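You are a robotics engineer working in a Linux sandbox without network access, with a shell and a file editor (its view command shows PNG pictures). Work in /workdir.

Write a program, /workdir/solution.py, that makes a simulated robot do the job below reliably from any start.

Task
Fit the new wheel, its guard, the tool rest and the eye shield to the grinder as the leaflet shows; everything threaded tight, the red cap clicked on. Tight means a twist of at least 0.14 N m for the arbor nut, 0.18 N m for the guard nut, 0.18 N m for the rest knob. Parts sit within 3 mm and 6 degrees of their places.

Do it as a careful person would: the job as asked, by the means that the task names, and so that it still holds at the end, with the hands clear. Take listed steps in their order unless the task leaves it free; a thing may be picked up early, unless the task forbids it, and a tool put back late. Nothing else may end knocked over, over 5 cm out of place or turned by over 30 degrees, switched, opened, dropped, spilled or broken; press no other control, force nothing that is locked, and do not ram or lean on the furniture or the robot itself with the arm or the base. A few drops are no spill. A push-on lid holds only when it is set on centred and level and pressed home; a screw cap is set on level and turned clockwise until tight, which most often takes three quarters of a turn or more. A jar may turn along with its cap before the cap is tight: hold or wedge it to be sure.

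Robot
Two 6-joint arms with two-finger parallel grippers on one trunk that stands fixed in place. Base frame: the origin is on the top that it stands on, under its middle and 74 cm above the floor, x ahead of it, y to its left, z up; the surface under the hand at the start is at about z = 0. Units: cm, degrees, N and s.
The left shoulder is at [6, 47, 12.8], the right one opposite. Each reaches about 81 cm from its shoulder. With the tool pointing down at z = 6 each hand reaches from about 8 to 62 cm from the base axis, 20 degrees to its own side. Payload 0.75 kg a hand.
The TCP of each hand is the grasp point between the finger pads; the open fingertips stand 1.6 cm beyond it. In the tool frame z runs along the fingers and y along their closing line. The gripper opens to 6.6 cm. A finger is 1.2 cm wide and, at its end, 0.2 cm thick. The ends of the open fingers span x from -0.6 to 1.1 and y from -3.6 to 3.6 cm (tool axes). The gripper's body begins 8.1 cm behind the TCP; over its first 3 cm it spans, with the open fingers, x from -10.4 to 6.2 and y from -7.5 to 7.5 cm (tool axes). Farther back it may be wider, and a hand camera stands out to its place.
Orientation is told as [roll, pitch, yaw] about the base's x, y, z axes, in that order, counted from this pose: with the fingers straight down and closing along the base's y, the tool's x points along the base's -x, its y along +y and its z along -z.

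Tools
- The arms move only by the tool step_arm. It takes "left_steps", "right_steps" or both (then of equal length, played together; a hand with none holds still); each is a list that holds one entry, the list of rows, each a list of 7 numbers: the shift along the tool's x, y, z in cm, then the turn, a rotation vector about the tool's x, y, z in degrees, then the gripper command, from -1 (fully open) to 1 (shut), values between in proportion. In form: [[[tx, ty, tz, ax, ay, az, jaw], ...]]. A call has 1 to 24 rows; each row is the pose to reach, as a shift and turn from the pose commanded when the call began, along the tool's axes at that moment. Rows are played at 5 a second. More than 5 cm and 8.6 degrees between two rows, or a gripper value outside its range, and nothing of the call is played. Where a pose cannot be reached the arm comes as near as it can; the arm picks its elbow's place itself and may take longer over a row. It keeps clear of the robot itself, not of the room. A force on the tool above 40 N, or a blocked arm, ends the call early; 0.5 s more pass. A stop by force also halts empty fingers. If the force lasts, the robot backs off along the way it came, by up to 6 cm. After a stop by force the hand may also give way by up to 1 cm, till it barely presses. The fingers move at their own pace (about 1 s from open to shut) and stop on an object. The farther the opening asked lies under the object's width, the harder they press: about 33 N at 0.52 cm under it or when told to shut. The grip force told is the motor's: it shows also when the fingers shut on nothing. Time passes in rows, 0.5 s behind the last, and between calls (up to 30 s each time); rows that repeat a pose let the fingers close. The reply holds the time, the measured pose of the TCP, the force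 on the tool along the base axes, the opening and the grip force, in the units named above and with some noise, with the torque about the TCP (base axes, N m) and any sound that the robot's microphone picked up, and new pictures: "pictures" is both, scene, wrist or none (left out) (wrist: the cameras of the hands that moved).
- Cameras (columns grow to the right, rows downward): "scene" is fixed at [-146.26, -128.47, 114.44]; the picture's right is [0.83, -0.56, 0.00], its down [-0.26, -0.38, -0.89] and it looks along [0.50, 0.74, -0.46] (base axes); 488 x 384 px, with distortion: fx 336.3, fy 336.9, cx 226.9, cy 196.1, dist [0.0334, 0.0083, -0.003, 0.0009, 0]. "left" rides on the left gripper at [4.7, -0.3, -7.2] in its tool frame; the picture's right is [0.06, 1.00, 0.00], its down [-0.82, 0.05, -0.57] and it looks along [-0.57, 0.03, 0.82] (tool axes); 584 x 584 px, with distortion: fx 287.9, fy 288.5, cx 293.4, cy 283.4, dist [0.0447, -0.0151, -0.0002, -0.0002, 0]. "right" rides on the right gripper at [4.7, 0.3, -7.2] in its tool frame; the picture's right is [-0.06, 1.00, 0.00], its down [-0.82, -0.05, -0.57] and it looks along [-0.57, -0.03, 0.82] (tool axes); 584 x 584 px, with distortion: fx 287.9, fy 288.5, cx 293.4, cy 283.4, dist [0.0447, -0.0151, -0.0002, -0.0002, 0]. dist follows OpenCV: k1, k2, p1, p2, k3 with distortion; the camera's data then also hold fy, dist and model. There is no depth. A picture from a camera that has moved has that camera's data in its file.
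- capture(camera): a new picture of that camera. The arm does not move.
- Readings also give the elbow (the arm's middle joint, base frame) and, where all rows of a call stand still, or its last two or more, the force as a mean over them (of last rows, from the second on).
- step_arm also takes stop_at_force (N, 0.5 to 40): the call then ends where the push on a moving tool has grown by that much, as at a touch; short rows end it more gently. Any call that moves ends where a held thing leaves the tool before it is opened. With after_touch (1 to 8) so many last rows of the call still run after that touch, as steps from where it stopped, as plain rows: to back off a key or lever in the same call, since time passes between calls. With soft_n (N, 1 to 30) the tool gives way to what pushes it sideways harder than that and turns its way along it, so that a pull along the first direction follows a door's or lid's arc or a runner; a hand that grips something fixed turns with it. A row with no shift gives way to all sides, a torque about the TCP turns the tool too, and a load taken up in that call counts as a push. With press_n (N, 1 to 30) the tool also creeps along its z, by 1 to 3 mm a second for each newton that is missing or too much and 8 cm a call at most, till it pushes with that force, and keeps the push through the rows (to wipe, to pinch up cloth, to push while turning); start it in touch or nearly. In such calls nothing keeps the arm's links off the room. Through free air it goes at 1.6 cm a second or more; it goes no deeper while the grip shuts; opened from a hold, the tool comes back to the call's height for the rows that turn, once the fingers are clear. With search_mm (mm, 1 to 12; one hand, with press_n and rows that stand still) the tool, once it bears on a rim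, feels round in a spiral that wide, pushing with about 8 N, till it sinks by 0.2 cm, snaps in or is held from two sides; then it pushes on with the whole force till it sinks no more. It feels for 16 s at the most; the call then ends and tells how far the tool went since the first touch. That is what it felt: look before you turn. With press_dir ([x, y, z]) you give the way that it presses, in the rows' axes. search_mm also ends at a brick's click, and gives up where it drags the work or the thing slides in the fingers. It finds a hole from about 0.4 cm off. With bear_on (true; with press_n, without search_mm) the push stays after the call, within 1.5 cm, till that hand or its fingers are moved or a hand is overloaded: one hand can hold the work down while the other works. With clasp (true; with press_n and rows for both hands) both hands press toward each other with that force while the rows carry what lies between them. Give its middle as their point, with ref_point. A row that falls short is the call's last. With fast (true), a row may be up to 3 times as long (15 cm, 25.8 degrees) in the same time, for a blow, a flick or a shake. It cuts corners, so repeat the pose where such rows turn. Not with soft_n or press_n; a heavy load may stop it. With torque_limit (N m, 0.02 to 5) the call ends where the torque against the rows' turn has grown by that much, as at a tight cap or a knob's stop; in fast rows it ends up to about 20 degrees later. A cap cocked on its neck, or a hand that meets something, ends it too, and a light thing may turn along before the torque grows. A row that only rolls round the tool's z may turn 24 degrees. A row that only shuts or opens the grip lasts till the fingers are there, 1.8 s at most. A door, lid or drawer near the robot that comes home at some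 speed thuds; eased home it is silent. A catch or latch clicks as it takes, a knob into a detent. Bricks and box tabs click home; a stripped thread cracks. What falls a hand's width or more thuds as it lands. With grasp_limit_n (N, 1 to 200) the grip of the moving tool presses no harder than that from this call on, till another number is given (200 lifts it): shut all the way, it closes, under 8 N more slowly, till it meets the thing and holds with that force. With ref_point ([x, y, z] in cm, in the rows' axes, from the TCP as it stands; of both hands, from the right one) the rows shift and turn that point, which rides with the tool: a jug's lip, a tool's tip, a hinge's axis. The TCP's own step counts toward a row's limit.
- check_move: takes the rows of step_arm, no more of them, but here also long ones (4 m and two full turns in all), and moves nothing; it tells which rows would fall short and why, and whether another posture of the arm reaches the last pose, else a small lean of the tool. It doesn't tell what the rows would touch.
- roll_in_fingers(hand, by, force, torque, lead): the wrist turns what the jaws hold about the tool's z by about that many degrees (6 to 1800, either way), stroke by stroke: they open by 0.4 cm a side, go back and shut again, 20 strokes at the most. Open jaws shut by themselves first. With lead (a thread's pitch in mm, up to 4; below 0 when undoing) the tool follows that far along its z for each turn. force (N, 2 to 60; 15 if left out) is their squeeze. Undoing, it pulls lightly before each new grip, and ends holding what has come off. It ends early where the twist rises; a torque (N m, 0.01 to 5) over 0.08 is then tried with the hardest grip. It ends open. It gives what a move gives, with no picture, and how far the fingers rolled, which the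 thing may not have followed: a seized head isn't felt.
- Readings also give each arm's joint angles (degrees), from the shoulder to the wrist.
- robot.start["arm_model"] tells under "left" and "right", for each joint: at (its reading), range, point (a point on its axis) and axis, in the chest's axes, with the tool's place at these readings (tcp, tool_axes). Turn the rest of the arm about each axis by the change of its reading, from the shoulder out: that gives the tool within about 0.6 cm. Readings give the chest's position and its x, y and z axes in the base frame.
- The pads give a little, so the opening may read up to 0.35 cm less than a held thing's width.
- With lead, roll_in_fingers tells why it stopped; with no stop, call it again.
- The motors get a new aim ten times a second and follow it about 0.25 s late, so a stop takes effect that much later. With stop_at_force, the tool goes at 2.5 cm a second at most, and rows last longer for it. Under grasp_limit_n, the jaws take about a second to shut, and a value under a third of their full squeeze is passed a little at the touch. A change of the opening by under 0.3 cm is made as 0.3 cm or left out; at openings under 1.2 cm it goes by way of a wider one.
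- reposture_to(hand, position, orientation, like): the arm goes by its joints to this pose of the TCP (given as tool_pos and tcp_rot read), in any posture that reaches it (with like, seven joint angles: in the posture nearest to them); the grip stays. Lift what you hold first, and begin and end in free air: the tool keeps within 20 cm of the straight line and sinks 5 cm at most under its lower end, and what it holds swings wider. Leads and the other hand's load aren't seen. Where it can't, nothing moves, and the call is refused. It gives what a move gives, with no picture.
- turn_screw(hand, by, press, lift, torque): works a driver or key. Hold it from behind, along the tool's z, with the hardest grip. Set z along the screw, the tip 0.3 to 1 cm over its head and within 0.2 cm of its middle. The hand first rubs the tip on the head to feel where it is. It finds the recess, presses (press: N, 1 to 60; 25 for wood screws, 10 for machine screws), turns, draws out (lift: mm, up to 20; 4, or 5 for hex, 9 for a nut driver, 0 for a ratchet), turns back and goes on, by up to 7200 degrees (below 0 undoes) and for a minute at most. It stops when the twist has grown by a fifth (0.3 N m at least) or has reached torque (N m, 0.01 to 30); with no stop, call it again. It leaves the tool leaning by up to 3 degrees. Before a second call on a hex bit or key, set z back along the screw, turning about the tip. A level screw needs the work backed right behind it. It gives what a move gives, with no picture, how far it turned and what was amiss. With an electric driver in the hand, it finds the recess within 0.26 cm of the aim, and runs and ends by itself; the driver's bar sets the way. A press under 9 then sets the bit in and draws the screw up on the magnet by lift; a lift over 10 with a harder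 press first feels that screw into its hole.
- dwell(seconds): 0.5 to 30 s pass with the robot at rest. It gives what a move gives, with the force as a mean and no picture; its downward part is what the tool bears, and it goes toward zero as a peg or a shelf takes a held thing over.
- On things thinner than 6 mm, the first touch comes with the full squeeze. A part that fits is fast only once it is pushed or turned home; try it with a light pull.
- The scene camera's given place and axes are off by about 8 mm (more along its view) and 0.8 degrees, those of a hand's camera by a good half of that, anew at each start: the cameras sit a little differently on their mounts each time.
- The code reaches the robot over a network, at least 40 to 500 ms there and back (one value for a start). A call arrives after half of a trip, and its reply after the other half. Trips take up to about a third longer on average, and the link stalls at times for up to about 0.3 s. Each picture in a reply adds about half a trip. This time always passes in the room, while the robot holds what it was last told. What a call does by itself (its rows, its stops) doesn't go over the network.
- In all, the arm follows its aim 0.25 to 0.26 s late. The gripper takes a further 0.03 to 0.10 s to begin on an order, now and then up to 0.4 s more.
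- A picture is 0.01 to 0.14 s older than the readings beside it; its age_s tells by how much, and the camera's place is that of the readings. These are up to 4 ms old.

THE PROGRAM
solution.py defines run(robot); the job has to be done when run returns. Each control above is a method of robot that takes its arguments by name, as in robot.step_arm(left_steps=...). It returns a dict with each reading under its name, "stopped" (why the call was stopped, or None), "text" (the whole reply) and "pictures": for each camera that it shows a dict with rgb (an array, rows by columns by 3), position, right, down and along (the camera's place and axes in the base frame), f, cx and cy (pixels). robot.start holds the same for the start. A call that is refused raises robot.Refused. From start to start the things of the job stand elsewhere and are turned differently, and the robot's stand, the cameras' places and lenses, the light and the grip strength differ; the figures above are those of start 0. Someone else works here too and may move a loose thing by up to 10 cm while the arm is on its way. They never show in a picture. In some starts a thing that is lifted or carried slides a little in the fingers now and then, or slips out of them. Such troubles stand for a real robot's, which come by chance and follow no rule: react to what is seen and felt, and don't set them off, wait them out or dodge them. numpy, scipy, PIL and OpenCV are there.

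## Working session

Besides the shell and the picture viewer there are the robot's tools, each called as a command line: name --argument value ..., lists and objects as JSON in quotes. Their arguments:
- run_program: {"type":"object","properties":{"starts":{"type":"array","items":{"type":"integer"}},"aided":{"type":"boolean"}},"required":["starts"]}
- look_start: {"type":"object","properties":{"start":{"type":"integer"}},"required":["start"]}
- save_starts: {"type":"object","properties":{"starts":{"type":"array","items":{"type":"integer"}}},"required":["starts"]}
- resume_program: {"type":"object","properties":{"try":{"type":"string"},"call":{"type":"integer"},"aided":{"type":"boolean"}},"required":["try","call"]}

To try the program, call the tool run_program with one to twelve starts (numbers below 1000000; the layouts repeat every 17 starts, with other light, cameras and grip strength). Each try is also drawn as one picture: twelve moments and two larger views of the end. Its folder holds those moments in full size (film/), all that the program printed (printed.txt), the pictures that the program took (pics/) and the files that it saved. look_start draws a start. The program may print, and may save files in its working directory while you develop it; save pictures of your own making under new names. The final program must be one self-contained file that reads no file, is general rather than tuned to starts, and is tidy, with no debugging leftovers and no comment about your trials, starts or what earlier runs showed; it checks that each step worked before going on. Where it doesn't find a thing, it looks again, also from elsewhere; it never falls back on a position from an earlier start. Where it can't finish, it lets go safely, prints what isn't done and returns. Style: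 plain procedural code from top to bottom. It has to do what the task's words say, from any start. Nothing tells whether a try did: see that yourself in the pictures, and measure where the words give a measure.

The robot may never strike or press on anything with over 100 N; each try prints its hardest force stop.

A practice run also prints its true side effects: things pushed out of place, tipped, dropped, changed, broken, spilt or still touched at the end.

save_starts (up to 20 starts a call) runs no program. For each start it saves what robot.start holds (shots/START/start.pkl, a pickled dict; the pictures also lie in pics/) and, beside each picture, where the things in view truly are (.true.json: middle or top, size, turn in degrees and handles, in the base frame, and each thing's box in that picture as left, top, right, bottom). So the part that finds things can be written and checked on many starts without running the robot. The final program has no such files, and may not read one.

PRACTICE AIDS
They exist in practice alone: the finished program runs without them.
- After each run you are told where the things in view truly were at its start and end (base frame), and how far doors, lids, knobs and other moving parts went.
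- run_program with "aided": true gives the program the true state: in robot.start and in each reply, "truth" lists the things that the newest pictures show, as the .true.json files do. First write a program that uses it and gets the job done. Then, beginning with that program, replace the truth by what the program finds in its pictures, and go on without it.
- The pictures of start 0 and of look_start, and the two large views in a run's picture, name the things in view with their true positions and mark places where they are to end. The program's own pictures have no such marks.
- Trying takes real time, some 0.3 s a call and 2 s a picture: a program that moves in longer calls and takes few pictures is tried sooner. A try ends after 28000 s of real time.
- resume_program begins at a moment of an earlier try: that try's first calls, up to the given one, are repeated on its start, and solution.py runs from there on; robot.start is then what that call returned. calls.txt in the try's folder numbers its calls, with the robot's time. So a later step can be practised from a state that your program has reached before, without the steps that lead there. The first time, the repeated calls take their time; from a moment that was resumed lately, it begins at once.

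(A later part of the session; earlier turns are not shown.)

```bash
cd /workdir; cat src/s8_survey.py src/s6_room.py
```

```text
# ----------------------------------------------------------------------------- looking the bench over

# Poses of the left hand (place, azimuth, tilt) and its opening; the right hand mirrors them half a round later.
SURVEY = [((44., 22., 27.), -80., 20., OPEN), ((35., 14., 27.), -45., 15., OPEN), ((30., 18., 28.), 10., 10., 0.), ((18., 14., 28.), -70., 5., OPEN),
          ((14., 22., 28.), 0., 0., OPEN), ((18., 26., 28.), -130., 5., OPEN), ((30., 34., 29.), -75., 10., 0.), ((30., 36., 29.), 55., 10., 3.3),
          ((30., 47., 31.), 0., 0., OPEN), ((20., 66., 28.), 35., -5., OPEN), ((42., 58., 29.), 20., 5., OPEN), ((42., 36., 29.), -10., 0., OPEN)]
PARKED = (24., 44., 31.), -10., 0.
WANTED = [step[0] for step in STEPS] + ['peg board']
# Places that the grinder, the arms' feet or distance may keep from the survey.
CORNERS = [(55., 0.), (6., 22.), (6., -22.), (54., -30.), (54., 30.), (20., -64.), (42., -62.), (26., 48.)]


def sided(hand, place, azimuth, tilt):
    side = 1. if hand == 'left' else -1.
    return np.array(place) * (1., side, 1.), tool_axes(side * azimuth, tilt)


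def survey(robot):
    views = []
    for index in range(len(SURVEY)):
        commands = {}
        for hand, stop in (('left', SURVEY[index]), ('right', SURVEY[index - 6])):
            arms[hand]['asked'] = stop[3]
            commands[hand] = commands_for(hand, paced(hand, [joints(hand), inverse(hand, sided(hand, *stop[:3]))]))
            commands[hand] += commands[hand][-1:]
        reply = play(robot, commands, pictures='wrist')
        views += [look(robot, hand, reply) for hand in HANDS]
    return views


def find_grinder(views):
    masks, found = [clear_pixels(view, ROBOT) for view in views], [(.38, None)]
    for pose in proposals(views, masks, 'grinder', 0., BENCH_LOW + (20., 0.), BENCH_HIGH, 8):
        near = best_views(views, (GRINDER, pose), [], 6)
        found.append(fit_standing(near, 'grinder', pose, [])[::-1])
    return max(found, key=lambda entry: entry[0])[1]


def learn_scene(views):
    """Finds what stands on the bench. Returns whether the grinder is among it."""
    keepviews('survey', views)  # DBG
    learn_table_tone(views)
    scene['grinder'] = find_grinder(views)
    if scene['grinder'] is None:
        return False
    scene['fixed'] = ROBOT + [(GRINDER, scene['grinder'])]
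    board = find_leaflet(views, [clear_pixels(view, things()) for view in views], things())
    if board is not None:
        scene['fixed'] += [(LEAFLET, board), (LEAFLET_FOOT, upright(*board[0][:2], 0., yaw_of(board)))]
    scene['loose'] = find_parts(views, WANTED, things())
    return True


def park(robot, hand):
    pose = sided(hand, *PARKED)
    if not arms[hand]['part']:
        arms[hand]['asked'] = OPEN
    return norm(tool_pose(hand)[0] - pose[0]) < 4 or travel(robot, hand, pose) is not None


def viewpoints(hand, target, tilts, distances):
    """Tool poses within reach from which the hand's camera looks at the target: (strain, azimuth, tilt, distance, pose, the camera's place)."""
    mount = camera_mount(hand, calibration[hand])
    for azimuth, tilt, distance in ((a, t, d) for a in np.arange(-180., 180., 15.) for t in tilts for d in distances):
        axes = tool_axes(azimuth, tilt)
        eye = target - distance * axes @ mount[1][:, 2]
        pose = eye - axes @ mount[0], axes
        if strain(hand, pose) < math.inf:
            yield strain(hand, pose), azimuth, tilt, distance, pose, eye


def look_around(robot, spot, count):
    """Views of the table round a spot from several sides."""
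    target, views, taken = np.r_[spot[:2], 1.], [], []
    patch = target + level_grid((-8., -8.), (8.1, 8.1), 4., 0.).reshape(-1, 3)
    options = [(cost / 4 + distance / 30 + tilt / 40 + 3 * hidden_by(things(), patch, eye).mean(), azimuth, hand, pose)
               for hand in HANDS for cost, azimuth, tilt, distance, pose, eye in viewpoints(hand, target, (-10., 5., 20.), (30., 38.))]
    for _, azimuth, hand, pose in sorted(options, key=lambda option: option[0]):
        if len(views) < count and all(abs(wrap(azimuth - before)) > 50 for before in taken) and clearance(hand_balls(OPEN, 3), [pose], things())[0] > 1.7:
            taken.append(azimuth)
            park(robot, other(hand))
            arms[hand]['asked'] = OPEN
            reply = travel(robot, hand, pose, still=2, pictures='wrist')
            views += [look(robot, hand, reply)] if reply else []
    return views


def search_near(robot, kind, spot):
    """Looks for a part round the spot where it was last. Returns whether it is found."""
    views = look_around(robot, spot, 3)
    found = find_parts(views, [kind], things(), spot[:2] - 18., spot[:2] + 18.)
    say('search', kind, spot, len(views), [(pp(part['pose']), round(part['score'], 2)) for part in found])  # DBG
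    keepviews(f'search{len(CALLS)}', views)  # DBG
    scene['loose'] += [dict(part, checked=True) for part in found]
    return bool(found)


def search_bench(robot, kind):
    """Looks the whole bench over again for a part, then closely at what resembles it and into the corners. Returns whether it is found."""
    if not all([park(robot, hand) for hand in HANDS]):
        return False
    views = survey(robot)
    likely = candidates(views, [clear_pixels(view, things()) for view in views], kind, things(), BENCH_LOW, BENCH_HIGH, 12)
    likely = [pose[0] for score, _, pose in sorted(likely, key=lambda entry: -entry[0]) if score > .25 and not overlap(kind, pose, things())]
    keepviews(f'bench{len(CALLS)}', views)  # DBG
    return any(search_near(robot, kind, np.array(spot)) for spot in likely[:3] + CORNERS)


# ----------------------------------------------------------------------------- what stands where, and room to move

scene = {'grinder': None, 'fixed': list(ROBOT), 'loose': [], 'fitted': [], 'lost': [], 'heard': []}
# For each arm: the motors' angles, the pose commanded and how the joints trail it, the opening read and asked,
# and the part held with its pose in the tool frame and the grasp meant.
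arms = {hand: {'q': None, 'command': None, 'unsure': True, 'slack': np.zeros(6), 'droop': np.zeros(6), 'touching': False,
               'trim': np.zeros(6), 'watching': False, 'opening': OPEN, 'asked': OPEN, 'part': None, 'hold': None, 'grasp': None} for hand in HANDS}

# The rail, the hand's camera, the housing across from it and the wrist, as x, y and z ranges in the tool frame.
HAND_BOXES = ((-2.2, 2.2, -7.5, 7.5, -10.8, -8.1), (2., 6.2, -1.5, 1.5, -10.5, -6.7), (-11.2, -2., -2.3, 2.3, -15., -9.8), (-3.2, 3.2, -3.8, 3.8, -23., -10.8))
HAND_CORNERS = np.array([(0., 7.5, -9.), (0., -7.5, -9.), (-11., 0., -11.), (6., 0., -8.)])
FOREARM_SHAPE = model(prism(circle(3.6)[::4], -3., 33., seen=False))


def finger_points():
    """Points on one finger, each with the room that it needs."""
    points = []
    for z in (1.56, 1.25, .9, .5, 0., -.6, -1.2, -1.8, -2.6, -3.4, -4.3, -5.3, -6.5):
        far, near, inner, outer = [np.interp(-z, -FINGER[:, 0], FINGER[:, k]) for k in range(1, 5)]
        step = .45 if z > -.1 else .8 if z > -2 else 1.2
        xs, ys = np.linspace(far, near, math.ceil((near - far) / step) + 1), np.linspace(inner, outer, math.ceil((outer - inner - .05) / step) + 1)
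        points += [(x, y, z, .05 * (1.56 - z)) for x in xs for y in ys if x in (far, near) or y in (inner, outer)]
    return np.array(points)


def box_balls():
    balls = []
    for box in HAND_BOXES:
        axes = [np.linspace(low + 1.2, high - 1.2, math.ceil((high - low - 2.4) / 2.3) + 1) for low, high in np.reshape(box, (3, 2))]
        balls += [(x, y, z, 2.2) for x in axes[0] for y in axes[1] for z in axes[2]]
    return np.array(balls)


FINGER_POINTS, BOX_BALLS = finger_points(), box_balls()


def hand_balls(opening, every=1):
    finger = FINGER_POINTS[::every] + (0., opening / 2, 0., 0.)
    return np.vstack([finger, finger * (1, -1, 1, 1), BOX_BALLS])


def part_balls(kind, hold, count=150):
    points = SHAPES[kind]['edges'][:, :3]
    points = points[::max(1, len(points) // count)]
    return np.c_[hold[0] + points @ hold[1].T, np.zeros(len(points))]


def hand_shape(opening):
    """A hand as a model in its tool frame."""
    solids = [prism(rectangle(*box[:4]), *box[4:], seen=False) for box in HAND_BOXES]
    for tipward, back in zip(FINGER, FINGER[1:]):
        for side in (-1, 1):
            solids.append(prism(rectangle(back[1], back[2], side * (opening / 2 + tipward[3]), side * (opening / 2 + back[4])), back[0], tipward[0], seen=False))
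    return model(*solids)


def limb(start, end):
    way = (end - start) / norm(end - start)
    across = np.cross(way, (.6, .8, .01))
    across /= norm(across)
    return FOREARM_SHAPE, (start, np.c_[across, np.cross(way, across), way])


def arm_things(hand, q=None):
    """An arm with what it holds, as it stands or at the true joint angles q."""
    arm = arms[hand]
    elbow, wrist, tool = arm_points(hand, joints(hand) if q is None else q)
    found = [(hand_shape(arm['opening']), tool), limb(elbow, wrist), limb(SHOULDER[hand], elbow)]
    return found + ([(SHAPES[arm['part']['kind']], compose(tool, arm['hold']))] if arm['part'] else [])


def other(hand):
    return HANDS[hand == 'left']


def assembly():
    return [(GRINDER, scene['grinder'])] + [(SHAPES[part['kind']], part['pose']) for part in scene['fitted']]


def things(*without):
    """All that stands on the bench, but for the given parts."""
    parts = [part for part in scene['loose'] + scene['fitted'] if all(part is not left_out for left_out in without)]
    return scene['fixed'] + [(SHAPES[part['kind']], part['pose']) for part in parts]


def clearance(balls, poses, obstacles):
    """For each pose of the tool, the least room between its balls and the obstacles or the table."""
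    origins, axes = np.array([pose[0] for pose in poses], np.float32), np.array([pose[1] for pose in poses], np.float32)
    points = origins[:, None] + np.float32(balls[:, :3]) @ axes.transpose(0, 2, 1)
    over_table = points[..., 2] + 1.5 * (balls[:, 3] < .1)
    return (np.minimum(distance_to(obstacles, points), over_table) - balls[:, 3]).min(1)


def strain(hand, pose):
    """How awkward a pose is for the arm; infinite where it is out of reach."""
    q = inverse(hand, pose)
    if q is None or q[2] < 33. or q[4] < 10. or abs(q[0]) > 125 or abs(q[3]) > 110:
        return math.inf
    if (np.abs(q - calibration[hand][:6] - (JOINT_MAX + JOINT_MIN) / 2) > (JOINT_MAX - JOINT_MIN) / 2 - 8).any():
        return math.inf
    from_base = min(math.hypot(x, y) + max(0., z - 8.) for x, y, z in (pose[0] - SHOULDER[hand] + HAND_CORNERS @ pose[1].T).tolist())
    excess = (62. - q[2]) / 22, (25. - q[4]) / 12, (abs(q[3]) - 45) / 45, (q[2] - 150) / 15, (abs(q[5]) - 145) / 15, (16. - from_base) / 2.5
    return sum(max(0., value) ** 2 for value in excess)


def crowding(room):
    return np.where(room > .02, (np.maximum(.9 - room, 0) / .45) ** 2, math.inf)


def forearm_room(hand, postures, obstacles):
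    return distance_to(obstacles, np.array([np.linspace(*arm_points(hand, q)[:2], 8) for q in postures])).min(1)


def room_along(hand, path, obstacles):
    """The tool's places along joint angles, and at each the room of the hand with its load and of the forearm's axis."""
    arm = arms[hand]
    postures = np.vstack([np.linspace(start, end, math.ceil(np.abs((end - start) * (1., 1., .8, .4, .4, .25)).max() / 1.5) + 2) for start, end in zip(path, path[1:])])
    poses, balls = [forward(hand, q) for q in postures], hand_balls(max(arm['opening'], arm['asked'] * (arm['part'] is None)), 3)
    if arm['part']:
        balls = np.vstack([balls, part_balls(arm['part']['kind'], arm['hold'])])
    return np.array([pose[0] for pose in poses]), np.c_[clearance(balls, poses, obstacles), forearm_room(hand, postures, obstacles)]


def raised(hand, q, height):
    """The hand with its turn kept, lifted to a height and drawn in as far as that needs."""
    position, axes = forward(hand, q)
    inward = (SHOULDER[hand] - position) * (1, 1, 0)
    for share in (0., .06, .12, .2, .3):
        pose = np.r_[(position + share * inward)[:2], max(height, position[2])], axes
        if strain(hand, pose) < math.inf:
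            return inverse(hand, pose)
    return q


def detour(hand, start, end, is_clear):
    """Grows random paths from both postures till two of them meet. Returns the whole path, or None."""
    chance, trees = np.random.default_rng(0), ([[start]], [[end]])
    for attempt in range(400):
        growing, facing = trees[attempt % 2], trees[1 - attempt % 2]
        aim = start + (end - start) * chance.random() + chance.normal(size=6) * (18., 25., 25., 8., 25., 30.)
        path = min(growing, key=lambda path: norm(path[-1] - aim))
        q = path[-1] + (aim - path[-1]) * min(1., chance.uniform(8., 40.) / norm(aim - path[-1]))
        if strain(hand, forward(hand, q)) < math.inf and abs(q[5]) < 165 and q[4] > 10 and is_clear([path[-1], q]):
            growing.append(path + [q])
            rest = min(facing, key=lambda path: norm(path[-1] - q))
            if is_clear([q, rest[-1]]):
                return (path + [q] + rest[::-1])[::1 - 2 * (attempt % 2)]
    return None


def route(hand, start, end, obstacles):
    """Joint angles to pass through between two postures, or None. Near them the arm may be as close to things as it is there."""
    ends = [[values[0] for values in room_along(hand, [q, q], obstacles)] for q in (start, end)]

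    def is_clear(path, room=.7):
        tips, found = room_along(hand, path, obstacles)
        near_ends = np.min([there - .15 + .25 * np.linalg.norm(tips - tip, axis=1)[:, None] for tip, there in ends], 0)
        return bool((found >= np.minimum((room, 3.9), near_ends)).all())

    routes = [[start, end]]
    for height in (14., 24., 30., 36.):
        first, last = raised(hand, start, height), raised(hand, end, height)
        routes += [[start, last, end], [start, first, end], [start, first, last, end]]
    tucked = [np.array([q[0], -25., 100., 0., 85., q[5]]) for q in (start, end)]
    for height in (0., 24., 30.):
        routes.append([start, raised(hand, start, height), *tucked, raised(hand, end, height), end])
    for room in (1.7, .9):
        for path in routes:
            if is_clear(path, room):
                return path
    return detour(hand, start, end, is_clear)
```

```bash
cd /workdir; cat src/s2c_models.py src/s2b_hand.py; sed -n 1,60p src/s1_kin.py
```

```text
# ----------------------------------------------------------------------------- shapes of the grinder and its parts
# The grinder's frame lies on the table under the shaft. A part's frame lies at the foot of its main hole,
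# turned as the part sits on the grinder.

PLATE, STUD_TIP, SHAFT_TIP, POST_TIP = 12.6, 18.4, 18., 19.05
STUD_ANGLES = (0., 115., -115.)
STUDS = [tuple(turned((8.1, 0.), angle)) for angle in STUD_ANGLES]
POST, REST_SCREW, REST_PIN = (-7.8, 6.25), (-9.4, -5.4), (-9.4, -3.)


def square(half, x=0., y=0.):
    return rectangle(x - half, x + half, y - half, y + half)


def pin(radius, at, bottom, top):
    return prism(circle(radius, *at), bottom, top - .13), prism(circle(radius - .11, *at), top - .03, top)


def grinder_model():
    rest_arm = np.vstack([(-3.5, .99), circle(.5, -10.3, -1.66, 107., 180.), circle(.5, -10.3, -6.45, 180., 270.), (-8.38, -6.95), (-2.5, -3.66)])
    solids = [prism(circle(5.), 10.55, PLATE, circle(1.82)), prism(circle(4.9), 10.55, 12., seen=False),
              prism(lug(141.3, 3., 3.39, 10., 1.), 11.77, PLATE), prism(rest_arm, 11.77, PLATE),
              prism(square(.4, *POST), PLATE, 18.2), *pin(.27, POST, 18.2, POST_TIP),
              *pin(.3, REST_SCREW, PLATE, 14.1), *pin(.3, REST_PIN, PLATE, 13.5),
              prism(circle(.75), 12., 13.8), *pin(.6, (0., 0.), 13.8, SHAFT_TIP),
              prism(rectangle(-5.1, 5.1, -8.8, -7.85), 1.5, 11.15), prism(rectangle(-4.4, 3.2, -8., -3.), 4.8, 10., seen=False),
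              prism(circle(4.7), 4.8, 10.55, seen=False), prism(rectangle(-6., 6., -5., 6.1), 1.5, 4.8), prism(rectangle(-6.8, 6.8, -9.2, 7.1), 0., 1.5)]
    for angle, stud in zip(STUD_ANGLES, STUDS):
        solids += [prism(lug(angle, 3., 3.29, 8.1, 1.), 11.77, PLATE), *pin(.3, stud, PLATE, STUD_TIP)]
    return model(*solids)


def guard_plate(bottom, top, *holes):
    disc = np.vstack([circle(7.1, 0., 0., -140., 130.), circle(3.6, 0., 0., 130., 220.)])
    return [prism(disc, bottom, top, *holes)] + [prism(lug(angle, 6., 2.75, 8.1, 1.09), bottom, top, circle(.38, *stud))
                                                 for angle, stud in zip(STUD_ANGLES, STUDS)]


def knob_outline(radius):
    angles = np.radians(np.arange(32) * 11.25)
    return np.c_[np.cos(angles), np.sin(angles)] * (radius + .15 * np.cos(4 * angles))[:, None]


GRINDER = grinder_model()
SHAPES = {
    'grinder': GRINDER,
    'leaflet': model(prism(rectangle(0., 6., -21.1, 21.1), 0., .7)),
    'bearing': model(ring(3.5, 1.58, 0., 1.1), ring(3.05, 2.07, 1.1, 1.11)),
    'guard back': model(*guard_plate(0., .3, circle(1.93)), ring(4.75, 3.87, .3, 1.3)),
    'collar': model(ring(2.5, 1.73, 0., 1.)),
    'flange': model(ring(4.4, 1.36, 0., .67), ring(1.5, 1.36, .67, .8), prism(circle(1.1), .67, .8, circle(.72), seen=False)),
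    'bush': model(ring(2.48, 1.3, .08, 1.43)),
    'wheel': model(ring(12.5, 2.58, 0., 1.6), ring(6.3, 2.58, 1.6, 1.61)),
    'arbor nut': model(ring(2.92, 1.3, 0., 1.2)),
    'sleeve': model(ring(1.3, .7, 0., 4.5)),
    'hood': model(*guard_plate(4.5, 4.8), prism(circle(2.2), 4.8, 6.1),
                  prism(np.vstack([circle(7.1, 0., 0., -140., 130.), circle(6.85, 0., 0., 130., -140.)]), 0., 4.5)),
    'guard nut': model(ring(2.58, .63, .75, 1.6), ring(1.3, .63, 0., .75)),
    'tool rest': model(prism(rectangle(-1.4, 1.4, -1.5, 3.75), 0., .7, circle(.36), circle(.36, 0., 2.4)),
                       prism(rectangle(-1.4, 2.87, 3.75, 4.22), .1, 5.2)),
    'knob': model(prism(knob_outline(1.37), 1.57, 2.27), prism(knob_outline(1.17), 2.48, 2.5), prism(circle(.9), 0., 1.57)),
    'spark guard': model(prism([(-1.1, 1.1), (-1.1, -1.), (2.2, -2.55), (2.55, -2.2), (1., 1.1)], 0., .8, square(.45)),
                         prism(turned(rectangle(1.45, 3.45, -.14, .14), -45.), .8, 4.2)),
    'eye shield': model(prism(square(.85), 0., 4.8, square(.45)), prism(turned(rectangle(1.04, 7.07, -.15, .15), -140.), .3, 4.8)),
    'cap': model(prism(circle(.85), 0., 1.4)),
    'block': model(prism(circle(3.6), 0., 3.)),
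    'peg board': model(prism(rectangle(-1.8, 1.8, -6., 6.), 0., 1.2), *[prism(circle(.24, 0., y), 1.2, 2.8) for y in (-4.2, 0., 4.2)]),
}
LEAFLET = model(prism(rectangle(0., 30.2, -21.1, 21.1), -.1, 0.), prism(rectangle(0., 30.2, -21.1, 21.1), -9., -.2, seen=False))
LEAFLET_FOOT = model(prism(rectangle(0., 20., -21.1, 21.1), 0., .6, seen=False))
LEAFLET_LEAN = np.array([0., 0., .5]), rot_y(-60.2)
ARM_FOOT = model(prism(turned(circle(11.4)[::8], 22.5), 0., 2.2, seen=False), prism(circle(7.), 2.2, 17., seen=False),
                 prism(rectangle(-19., 0., -6., 6.), 0., 8., seen=False))
ROBOT = [(model(prism(circle(5.2), 0., 60., seen=False)), upright(0., 0.)), (ARM_FOOT, upright(5.6, 47.)), (ARM_FOOT, upright(5.6, -47.))]


# ----------------------------------------------------------------------------- shape of the hand

# Sections of a finger along the tool's z: z, far x, near x, inner y, outer y (from half the opening).
FINGER = np.array([[1.56, -.14, .9, 0., .02], [.5, -.52, 1.14, .1, .41], [-.6, -.91, 1.36, .21, .89], [-1.8, -1.33, 1.6, .33, 1.42],
                   [-3., -1.75, 1.84, .44, 1.95], [-4.2, -2.18, 2.16, .56, 2.31], [-5.4, -2.6, 2.55, .68, 2.7], [-8.1, -2., 2., .8, 2.75]])
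FINGER_CORNERS = np.array([[[x, y, z] for x, y in ((far, inner), (near, inner), (near, outer), (far, outer))] for z, far, near, inner, outer in FINGER])
FINGER_FACES = np.unique(ConvexHull(FINGER_CORNERS.reshape(-1, 3)).equations.round(4), axis=0)
FINGERTIP = np.array([.38, 0., 1.56])


def behind_fingers(view, points, margin=.1):
    """Which points the view's own fingers hide."""
    origin, axes = view['tool']
    hidden = np.zeros(len(points), bool)
    for side in (-1, 1):
        ends = (np.vstack([points, view['pose'][0]]) - origin) @ axes * (1, side, 1) - (0, view['opening'] / 2, 0)
        outside = ends @ FINGER_FACES[:, :3].T + FINGER_FACES[:, 3] - margin
        start, change = outside[:-1], outside[-1] - outside[:-1] + 1e-9
        enters, leaves = np.where(change < 0, -start / change, 0).max(1), np.where(change > 0, -start / change, 1).min(1)
        hidden |= np.maximum(enters, 0) < np.minimum(leaves, 1)
    return hidden
"""Fits wheel, guard, tool rest and eye shield to a bench grinder with two arms.

The arms first look the bench over and calibrate themselves on what they see. Then each part of
the leaflet is found, picked up, measured in the fingers, set on its pin and checked in place.
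Lengths are in cm, angles in degrees. A pose is a pair (position, rotation matrix) in the base frame.
"""
import math
import re

import cv2
import numpy as np
from scipy.spatial import ConvexHull
from scipy.spatial.transform import Rotation

cv2.setNumThreads(1)

# ----------------------------------------------------------------------------- geometry of the arms

HANDS = ('left', 'right')
SHOULDER = {'left': np.array([6., 47., 12.81]), 'right': np.array([6., -47., 12.81])}
ELBOW_OFFSET, UPPER_ARM, FOREARM, HAND_LENGTH = 5.955, 30., 30., 19.98
JOINT_MIN = np.array([-175., -104., 2., -175., -105., -175.])
JOINT_MAX = np.array([175., 70., 178., 175., 126., 175.])
TOOL_DOWN = np.diag([-1., 1., -1.])
WRIST_TO_TOOL = np.array([[0., 0., 1.], [0., 1., 0.], [-1., 0., 0.]])
UP = np.array([0., 0., 1.])
OPEN = 6.6

# Joint offsets (6), shift (3) and turn (3) of the camera on its mount, per arm; found anew in each run.
calibration = {hand: np.zeros(12) for hand in HANDS}


def rot_x(angle):
    c, s = math.cos(math.radians(angle)), math.sin(math.radians(angle))
    return np.array([[1., 0., 0.], [0., c, -s], [0., s, c]])


def rot_y(angle):
    c, s = math.cos(math.radians(angle)), math.sin(math.radians(angle))
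    return np.array([[c, 0., s], [0., 1., 0.], [-s, 0., c]])


def rot_z(angle):
    c, s = math.cos(math.radians(angle)), math.sin(math.radians(angle))
    return np.array([[c, -s, 0.], [s, c, 0.], [0., 0., 1.]])


def rot_vec(vector):
    return cv2.Rodrigues(np.radians(np.asarray(vector, float)))[0]


def vec_of(rotation):
    return Rotation.from_matrix(rotation).as_rotvec(degrees=True)


def wrap(angle):
    return (angle + 180.) % 360. - 180.


def heading(vector):
```

```bash
cd /workdir; sed -n 85,140p src/s4_cal.py; cat src/s5_find.py
```

```text
    errors = np.concatenate([calibration[hand] for hand in HANDS])
    prior = np.diag(1 / np.tile(CALIBRATION_SPREAD, 2) ** 2)
    for scale in scales:
        miss = misses(errors)
        slope = np.stack([(misses(errors + 1e-3 * unit) - miss).ravel() / 1e-3 for unit in np.eye(24)], 1)
        weight = np.repeat(1 / (1 + (miss ** 2).sum(1) / scale ** 2) ** 2, 2) / .15 ** 2
        normal, pull = slope.T @ (slope * weight[:, None]) + prior, slope.T @ (weight * miss.ravel()) + prior @ errors
        for hand, (mount, sureness) in (finger_terms or {}).items():
            part = slice(12 * HANDS.index(hand) + 6, 12 * HANDS.index(hand) + 12)
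            normal[part, part] += sureness
            pull[part] += sureness @ (errors[part] - mount)
        errors = errors - np.linalg.solve(normal, pull)
    for hand in HANDS:
        calibration[hand] = errors[12 * HANDS.index(hand):][:12]
    for view in views:
        pose_view(view)
    return np.linalg.norm(misses(errors), axis=1)


def finger_outline(opening):
    """Points and tangents, in the tool frame, of the fingers' edges that stand out against the table."""
    corners = FINGER_CORNERS[:6] + (0, opening / 2, 0)
    lines = [(a, b, 8) for a, b in zip(corners[:, 2] - (0, .02, 0), corners[1:, 2] - (0, .02, 0))]
    lines[0] = (corners[0, 2] - (0, .07, 0),) + lines[0][1:]
    if opening > 3:
        lines += [(corners[0, 0], corners[5, 0], 30), (corners[0, 0] + (.2, 0, 0), corners[0, 1] - (.2, 0, 0), 6)]
    points = np.vstack([np.linspace(a, b, 2 * count + 1)[1::2] for a, b, count in lines])
    tangents = np.vstack([np.tile((b - a) / norm(b - a), (count, 1)) for a, b, count in lines])
    return np.vstack([points, points * (1, -1, 1)]), np.vstack([tangents, tangents * (1, -1, 1)])


def mount_from_fingers(hand, views):
    """The camera's errors on its mount as the outline of the fingers tells them, and how sure that is."""
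    nominal, mount = camera_mount(hand, np.zeros(12)), camera_mount(hand, calibration[hand])

    def errors(fingers):
        position, axes = compose(invert(fingers), mount)
        return np.r_[position - nominal[0], vec_of(nominal[1].T @ axes)]

    sights = [(dict(view, pose=mount), *finger_outline(view['opening'])) for view in views if view['hand'] == hand]
    fingers, _, covariance = refine(sights, upright(0, 0), [.15, .15, .15, .5, .5, .5], (12, 7, 4, 2.5, 1.5))
    slope = np.stack([(errors(moved(fingers, 1e-3 * unit)) - errors(fingers)) / 1e-3 for unit in np.eye(6)], 1)
    return errors(fingers), np.linalg.inv(slope @ (covariance + np.diag([.012, .012, .012, .04, .04, .04]) ** 2) @ slope.T)


def calibrate(views):
    """Finds the arms' and cameras' errors from the survey. Returns whether the result is sound."""
    matches = coarse_matches(views)
    if len(matches) < 10:
        return False
    solve_calibration(views, matches, (10., 3., 1., .5, .3))
    fingers = {hand: mount_from_fingers(hand, views) for hand in HANDS}
    matches = fine_matches(views)
    return len(matches) >= 10 and np.median(solve_calibration(views, matches, (.3, .2, .15, .15), fingers)) < .2


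# ----------------------------------------------------------------------------- finding things

# Tones are red-blue and green-purple balances, counted from the table's: the two middles, then their spreads.
TONES = {'grey': (-.3, -.035, .14, .05), 'pale blue': (-.6, 0., .1, .045), 'blue': (-1., -.1, .3, .09), 'yellow': (.65, .27, .35, .11),
         'orange': (.75, -.22, .3, .07), 'red': (.5, -.38, .25, .09), 'pink': (.15, -.22, .3, .1), 'wood': (.28, .03, .09, .04),
         'paper': (-.15, -.02, .12, .05)}
# For each kind: its tones, how often its outline repeats in a turn (0: round), and the height at which it shows best.
LOOKS = {'grinder': (('grey',), 1, 12.5), 'leaflet': (('paper',), 1, .5), 'wheel': (('grey', 'red'), 0, 1.5),
         'hood': (('pale blue',), 1, 4.7), 'guard back': (('pale blue',), 1, .25), 'peg board': (('wood',), 2, 1.),
         'tool rest': (('orange',), 1, .5), 'eye shield': (('blue',), 1, 4.), 'cap': (('red',), 0, 1.),
         'bush': (('yellow',), 0, 1.35), 'guard nut': (('yellow',), 0, 1.4), 'bearing': (('grey', 'pink'), 0, 1.),
         'flange': (('grey',), 0, .6), 'spark guard': (('grey',), 1, .7), 'knob': (('grey',), 4, 2.2),
         'arbor nut': (('grey',), 0, 1.), 'collar': (('grey',), 0, .9), 'sleeve': (('grey',), 0, 4.45)}
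STANDS = {'wheel': (3., 0.), 'sleeve': (0., 1.2)}
FOUND = .5
BENCH_LOW, BENCH_HIGH, MAP_STEP = np.array([-6., -84.]), np.array([76., 62.]), .2
table_tone, finger_masks = {}, {}


def balance(colours):
    level = np.log(colours.astype(np.float32) + 6)
    return np.stack([level[..., 0] - level[..., 2], level[..., 1] - (level[..., 0] + level[..., 2]) / 2], -1)


def likeness(view, colours, tones):
    """How much colours have one of the tones, and not the table's, from 0 to 1."""
    off = balance(colours) - table_tone[view['hand']]
    apart = np.min([(((off - np.float32(TONES[tone][:2])) / np.float32(TONES[tone][2:])) ** 2).sum(-1) for tone in tones], 0)
    return np.exp(-.25 * apart ** 2) * (1 - np.exp(-.25 * ((off / np.float32([.1, .05])) ** 2).sum(-1) ** 2))


def clear_pixels(view, things=()):
    """Mask of the pixels that show neither the hand's fingers nor any of the things."""
    rows, columns = view['rgb'].shape[:2]
    key = view['hand'], round(view['opening'], 1)
    if key not in finger_masks:
        rays = local_rays(view, level_grid((1.5, 1.5), (columns, rows), 4, 0.)[..., :2])
        free = ~behind_fingers(view, view['pose'][0] + 30 * rays @ view['pose'][1].T, .2)
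        finger_masks[key] = free.reshape(-1, len(np.arange(1.5, columns, 4))).astype(np.uint8)
    mask = cv2.resize(finger_masks[key], (columns, rows), interpolation=cv2.INTER_NEAREST)
    for shape, (origin, axes) in things:
        for solid in shape['solids']:
            outline = solid['loops'][0]
            bottom, top = [project(view, origin + np.c_[outline, np.full(len(outline), z)] @ axes.T) for z in (solid['low'][2], solid['high'][2])]
            if min(bottom.min(), top.min()) > -900:
                for polygon in [bottom, top, *np.stack([bottom, top, np.roll(top, 1, 0), np.roll(bottom, 1, 0)], 1)]:
                    cv2.fillPoly(mask, [np.round(polygon).astype(np.int32)], 0)
    return cv2.erode(mask, np.ones((3, 3), np.uint8))


def learn_table_tone(views):
    for hand in HANDS:
        colours = []
        for view in (view for view in views if view['hand'] == hand):
            pixels = project(view, level_grid((8., -55.), (52., 60.), 1., 0.))
            colours.append(sample(view['rgb'], pixels)[sample(clear_pixels(view), pixels, cv2.INTER_NEAREST) > 0])
        tones = balance(np.vstack(colours))
        counts, edges = np.histogram(tones[:, 0], np.arange(-.5, 1.5, .02))
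        commonest = edges[np.convolve(counts, np.ones(5), 'same').argmax()]
        table_tone[hand] = np.median(tones[np.abs(tones[:, 0] - commonest) < .08], 0)


def tone_map(views, masks, tones, height, low, high):
    """For each cell of a level plane, how much it has the tones in the views that see it, and the weight of those views."""
    grid = level_grid(low, high, MAP_STEP, height)
    total, weight = np.zeros(grid.shape[:2], np.float32), np.zeros(grid.shape[:2], np.float32)
    for view, mask in zip(views, masks):
        eye = view['pose'][0]
        first, last = [np.clip((eye[:2] + reach - low) / MAP_STEP, 0, grid.shape[1::-1]).astype(int) for reach in (-46, 46)]
        window = slice(first[1], last[1]), slice(first[0], last[0])
        if grid[window].size and eye[2] > height + 3:
            coarse = level_grid(*(low + MAP_STEP * (np.array([first, last + 3]) + 1.5)), 4 * MAP_STEP, height)
            pixels = cv2.resize(project(view, coarse).astype(np.float32), None, fx=4, fy=4)[:last[1] - first[1], :last[0] - first[0]]
            seen = sample(mask, pixels, cv2.INTER_NEAREST) > 0
            near = (900 / ((grid[window][seen] - np.float32(eye)) ** 2).sum(-1)) ** 1.5
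            total[window][seen] += near * likeness(view, sample(view['rgb'], pixels)[seen], tones)
            weight[window][seen] += near
    return total, weight


def cross_section(shape, height, yaw, size):
    """What the shape fills at a height, and a band around it, as square stencils for the maps."""
    stencils = np.zeros((2, 8 * size + 4, 8 * size + 4), np.uint8)
    for solid in shape['solids']:
        if solid['low'][2] <= height <= solid['high'][2]:
            loops = [np.round(turned(loop, yaw) / MAP_STEP * 4 + 4 * size + 1.5).astype(np.int32) for loop in solid['loops']]
            cv2.fillPoly(stencils[0], loops, 255)
            cv2.fillPoly(stencils[1], loops[:1], 255)
    inside, whole = [cv2.resize(stencil, (2 * size + 1, 2 * size + 1), interpolation=cv2.INTER_AREA).astype(np.float32) for stencil in stencils]
    around = cv2.dilate(whole, cv2.getStructuringElement(cv2.MORPH_ELLIPSE, (9, 9))) - whole
    return inside / inside.sum(), around / around.sum()


def proposals(views, masks, kind, stand, low, high, count):
    """Places where the tone map looks like the kind, standing at a height; the likeliest first."""
    shape, (tones, repeats, height) = SHAPES[kind], LOOKS[kind]
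    size = math.ceil(np.linalg.norm(shape['edges'][:, :2], axis=1).max() / MAP_STEP) + 5
    total, weight = tone_map(views, masks, tones, stand + height, low, high)
    found, chosen = [], []
    for yaw in np.arange(0., 360. / repeats, 10.) if 0 < repeats < 3 else (0.,):
        within, without = [cv2.filter2D(total, -1, stencil, borderType=cv2.BORDER_CONSTANT)
                           / (cv2.filter2D(weight, -1, stencil, borderType=cv2.BORDER_CONSTANT) + .1) for stencil in cross_section(shape, height, yaw, size)]
        score = within - .8 * without
        rows, columns = np.nonzero((score >= cv2.dilate(score, np.ones((7, 7), np.uint8))) & (score > .12))
        found += [(score[row, column], *(low + MAP_STEP * np.array([column, row])), yaw) for row, column in zip(rows, columns)]
    for _, x, y, yaw in sorted(found, reverse=True):
        if len(chosen) < count and all(math.hypot(x - other[0], y - other[1]) > 1. or abs(wrap(yaw - other[2])) > 15 for other in chosen):
            chosen.append((x, y, yaw))
    return [upright(x, y, stand, yaw) for x, y, yaw in chosen]


def best_views(views, thing, others, count):
    """The views that show most of the thing, and largest."""
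    shape, (origin, axes) = thing
    points = origin + shape['edges'][::len(shape['edges']) // 24, :3] @ axes.T
    worth = []
    for view in views:
        shown = in_picture(view, project(view, points))
        if shown.any():
            shown[shown] = ~behind_fingers(view, points[shown]) & ~hidden_by(others, points[shown], view['pose'][0])
        worth.append(shown.mean() ** 2 / norm(origin - view['pose'][0]) if shown.mean() > .25 else 0.)
    return [views[i] for i in np.argsort(worth)[::-1][:count] if worth[i] > 0]


def starting_turns(kind, pose):
    """The pose; for the knob, whose turn a rough look doesn't tell, three turns of it."""
    return [(pose[0], rot_z(angle) @ pose[1]) for angle in ((0., -30., 30.) if kind == 'knob' else (0.,))]


def fit_standing(views, kind, pose, others, reach=.5):
    """Fits a thing that stands level near pose. Returns its pose and how well its edges agree."""
    shape, turns, fits = SHAPES[kind], LOOKS[kind][1] > 0, []
    radius = np.abs(shape['edges'][:, :2]).max()
    steps = step_grid((reach, .1), (reach, .1), None, None, None, (6. + 20. / radius, 6. / radius) if turns else None)
    for start in starting_turns(kind, pose):
        fit = search(sights_of(views, [(shape, start)], others, 4.), start, steps)
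        fits.append(refine(sights_of(views, [(shape, fit)], others), fit, [.3, .3, 0, 0, 0, 5. * turns], (2.5, 1.5))[:2])
    fit, agreement = max(fits, key=lambda entry: entry[1])
    if kind == 'knob':
        fit = fit[0], rot_z((yaw_of(fit) - yaw_of(pose) + 45.) % 90. - 45.) @ pose[1]
    return fit, agreement


def find_leaflet(views, masks, others):
    """The pose of the leaflet's leaning board, or None."""
    found = [(.3, None)]
    for foot in proposals(views, masks, 'leaflet', 0., BENCH_LOW, BENCH_HIGH, 40):
        if foot[0][0] > 25 and abs(yaw_of(foot)) < 50 and len(found) < 8:
            pose = compose(foot, LEAFLET_LEAN)
            near = best_views(views, (LEAFLET, pose), others, 6)
            for steps, blur in ((step_grid((2.5, .5), (4., .5), None, None, None, (7., 1.4)), 3.), (step_grid((.6, .15), (.6, .15), None, None, None, (1.6, .4)), 1.)):
                pose = search(sights_of(near, [(LEAFLET, pose)], others, 12.), pose, steps, blur)
            found.append(refine(sights_of(near, [(LEAFLET, pose)], others, 8.), pose, [.5, .5, .2, 0, .3, 2.])[1::-1])
    return max(found, key=lambda entry: entry[0])[1]


def tone_share(views, kind, pose, others):
    """How much of what lies just within the thing's outline has its tone."""
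    shape, shares = SHAPES[kind], []
    for view in views:
        points, _ = visible_edges(view, [(shape, pose)], others, 5.)
        if len(points) > 3:
            middle = pose[0] + pose[1] @ np.r_[0., 0., (shape['low'][2] + shape['high'][2]) / 2]
            inward = middle - points
            pixels = project(view, points + inward * np.minimum(.25 / np.linalg.norm(inward, axis=1), .5)[:, None])
            shares.append(likeness(view, sample(view['rgb'], pixels[None])[0], LOOKS[kind][0]))
    return float(np.concatenate(shares).mean()) if shares else 0.


def overlap(kind, pose, others):
    shape = SHAPES[kind]
    return distance_to(others, pose[0] + shape['edges'][::7, :3] @ pose[1].T).min() < -.5 or any(
        norm((pose[0] - origin)[:2]) < 1. and abs(pose[0][2] - origin[2]) < 2. for _, (origin, _) in others)


def candidates(views, masks, kind, others, low, high, count):
    """Fits of the kind at its likeliest places: (score, kind, pose)."""
    found = []
    for stand in STANDS.get(kind, (0.,)):
        for pose in proposals(views, masks, kind, stand, low, high, 22 if kind == 'eye shield' else count):
            near = best_views(views, (SHAPES[kind], pose), others, 4)
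            if near:
                pose, agreement = fit_standing(near, kind, pose, others)
                doubt = min(1., tone_share(near, kind, pose, others) / .3) * (1 - .15 * (len(near) < min(2, len(views))))
                found.append((agreement * doubt, kind, pose))
    return found


def find_parts(views, wanted, others, low=BENCH_LOW, high=BENCH_HIGH):
    """Looks for the wanted kinds (one entry a piece) among the other things. Returns the parts that it found."""
    parts, others = [], list(others)
    for group in (('wheel', 'hood', 'guard back'), tuple(LOOKS)[5:]):
        masks = [clear_pixels(view, others) for view in views]
        found = [entry for kind in group if kind in wanted for entry in candidates(views, masks, kind, others, low, high, wanted.count(kind) + 7)]
        for score, kind, pose in sorted(found, key=lambda entry: -entry[0]):
            if score > FOUND and sum(part['kind'] == kind for part in parts) < wanted.count(kind) and not overlap(kind, pose, others):
                parts.append({'kind': kind, 'pose': pose, 'score': score})
                others.append((SHAPES[kind], pose))
                if kind == 'wheel' and pose[0][2] > 1:
                    parts.append({'kind': 'block', 'pose': upright(*pose[0][:2]), 'score': score})
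                    others.append((SHAPES['block'], parts[-1]['pose']))
    return parts
```

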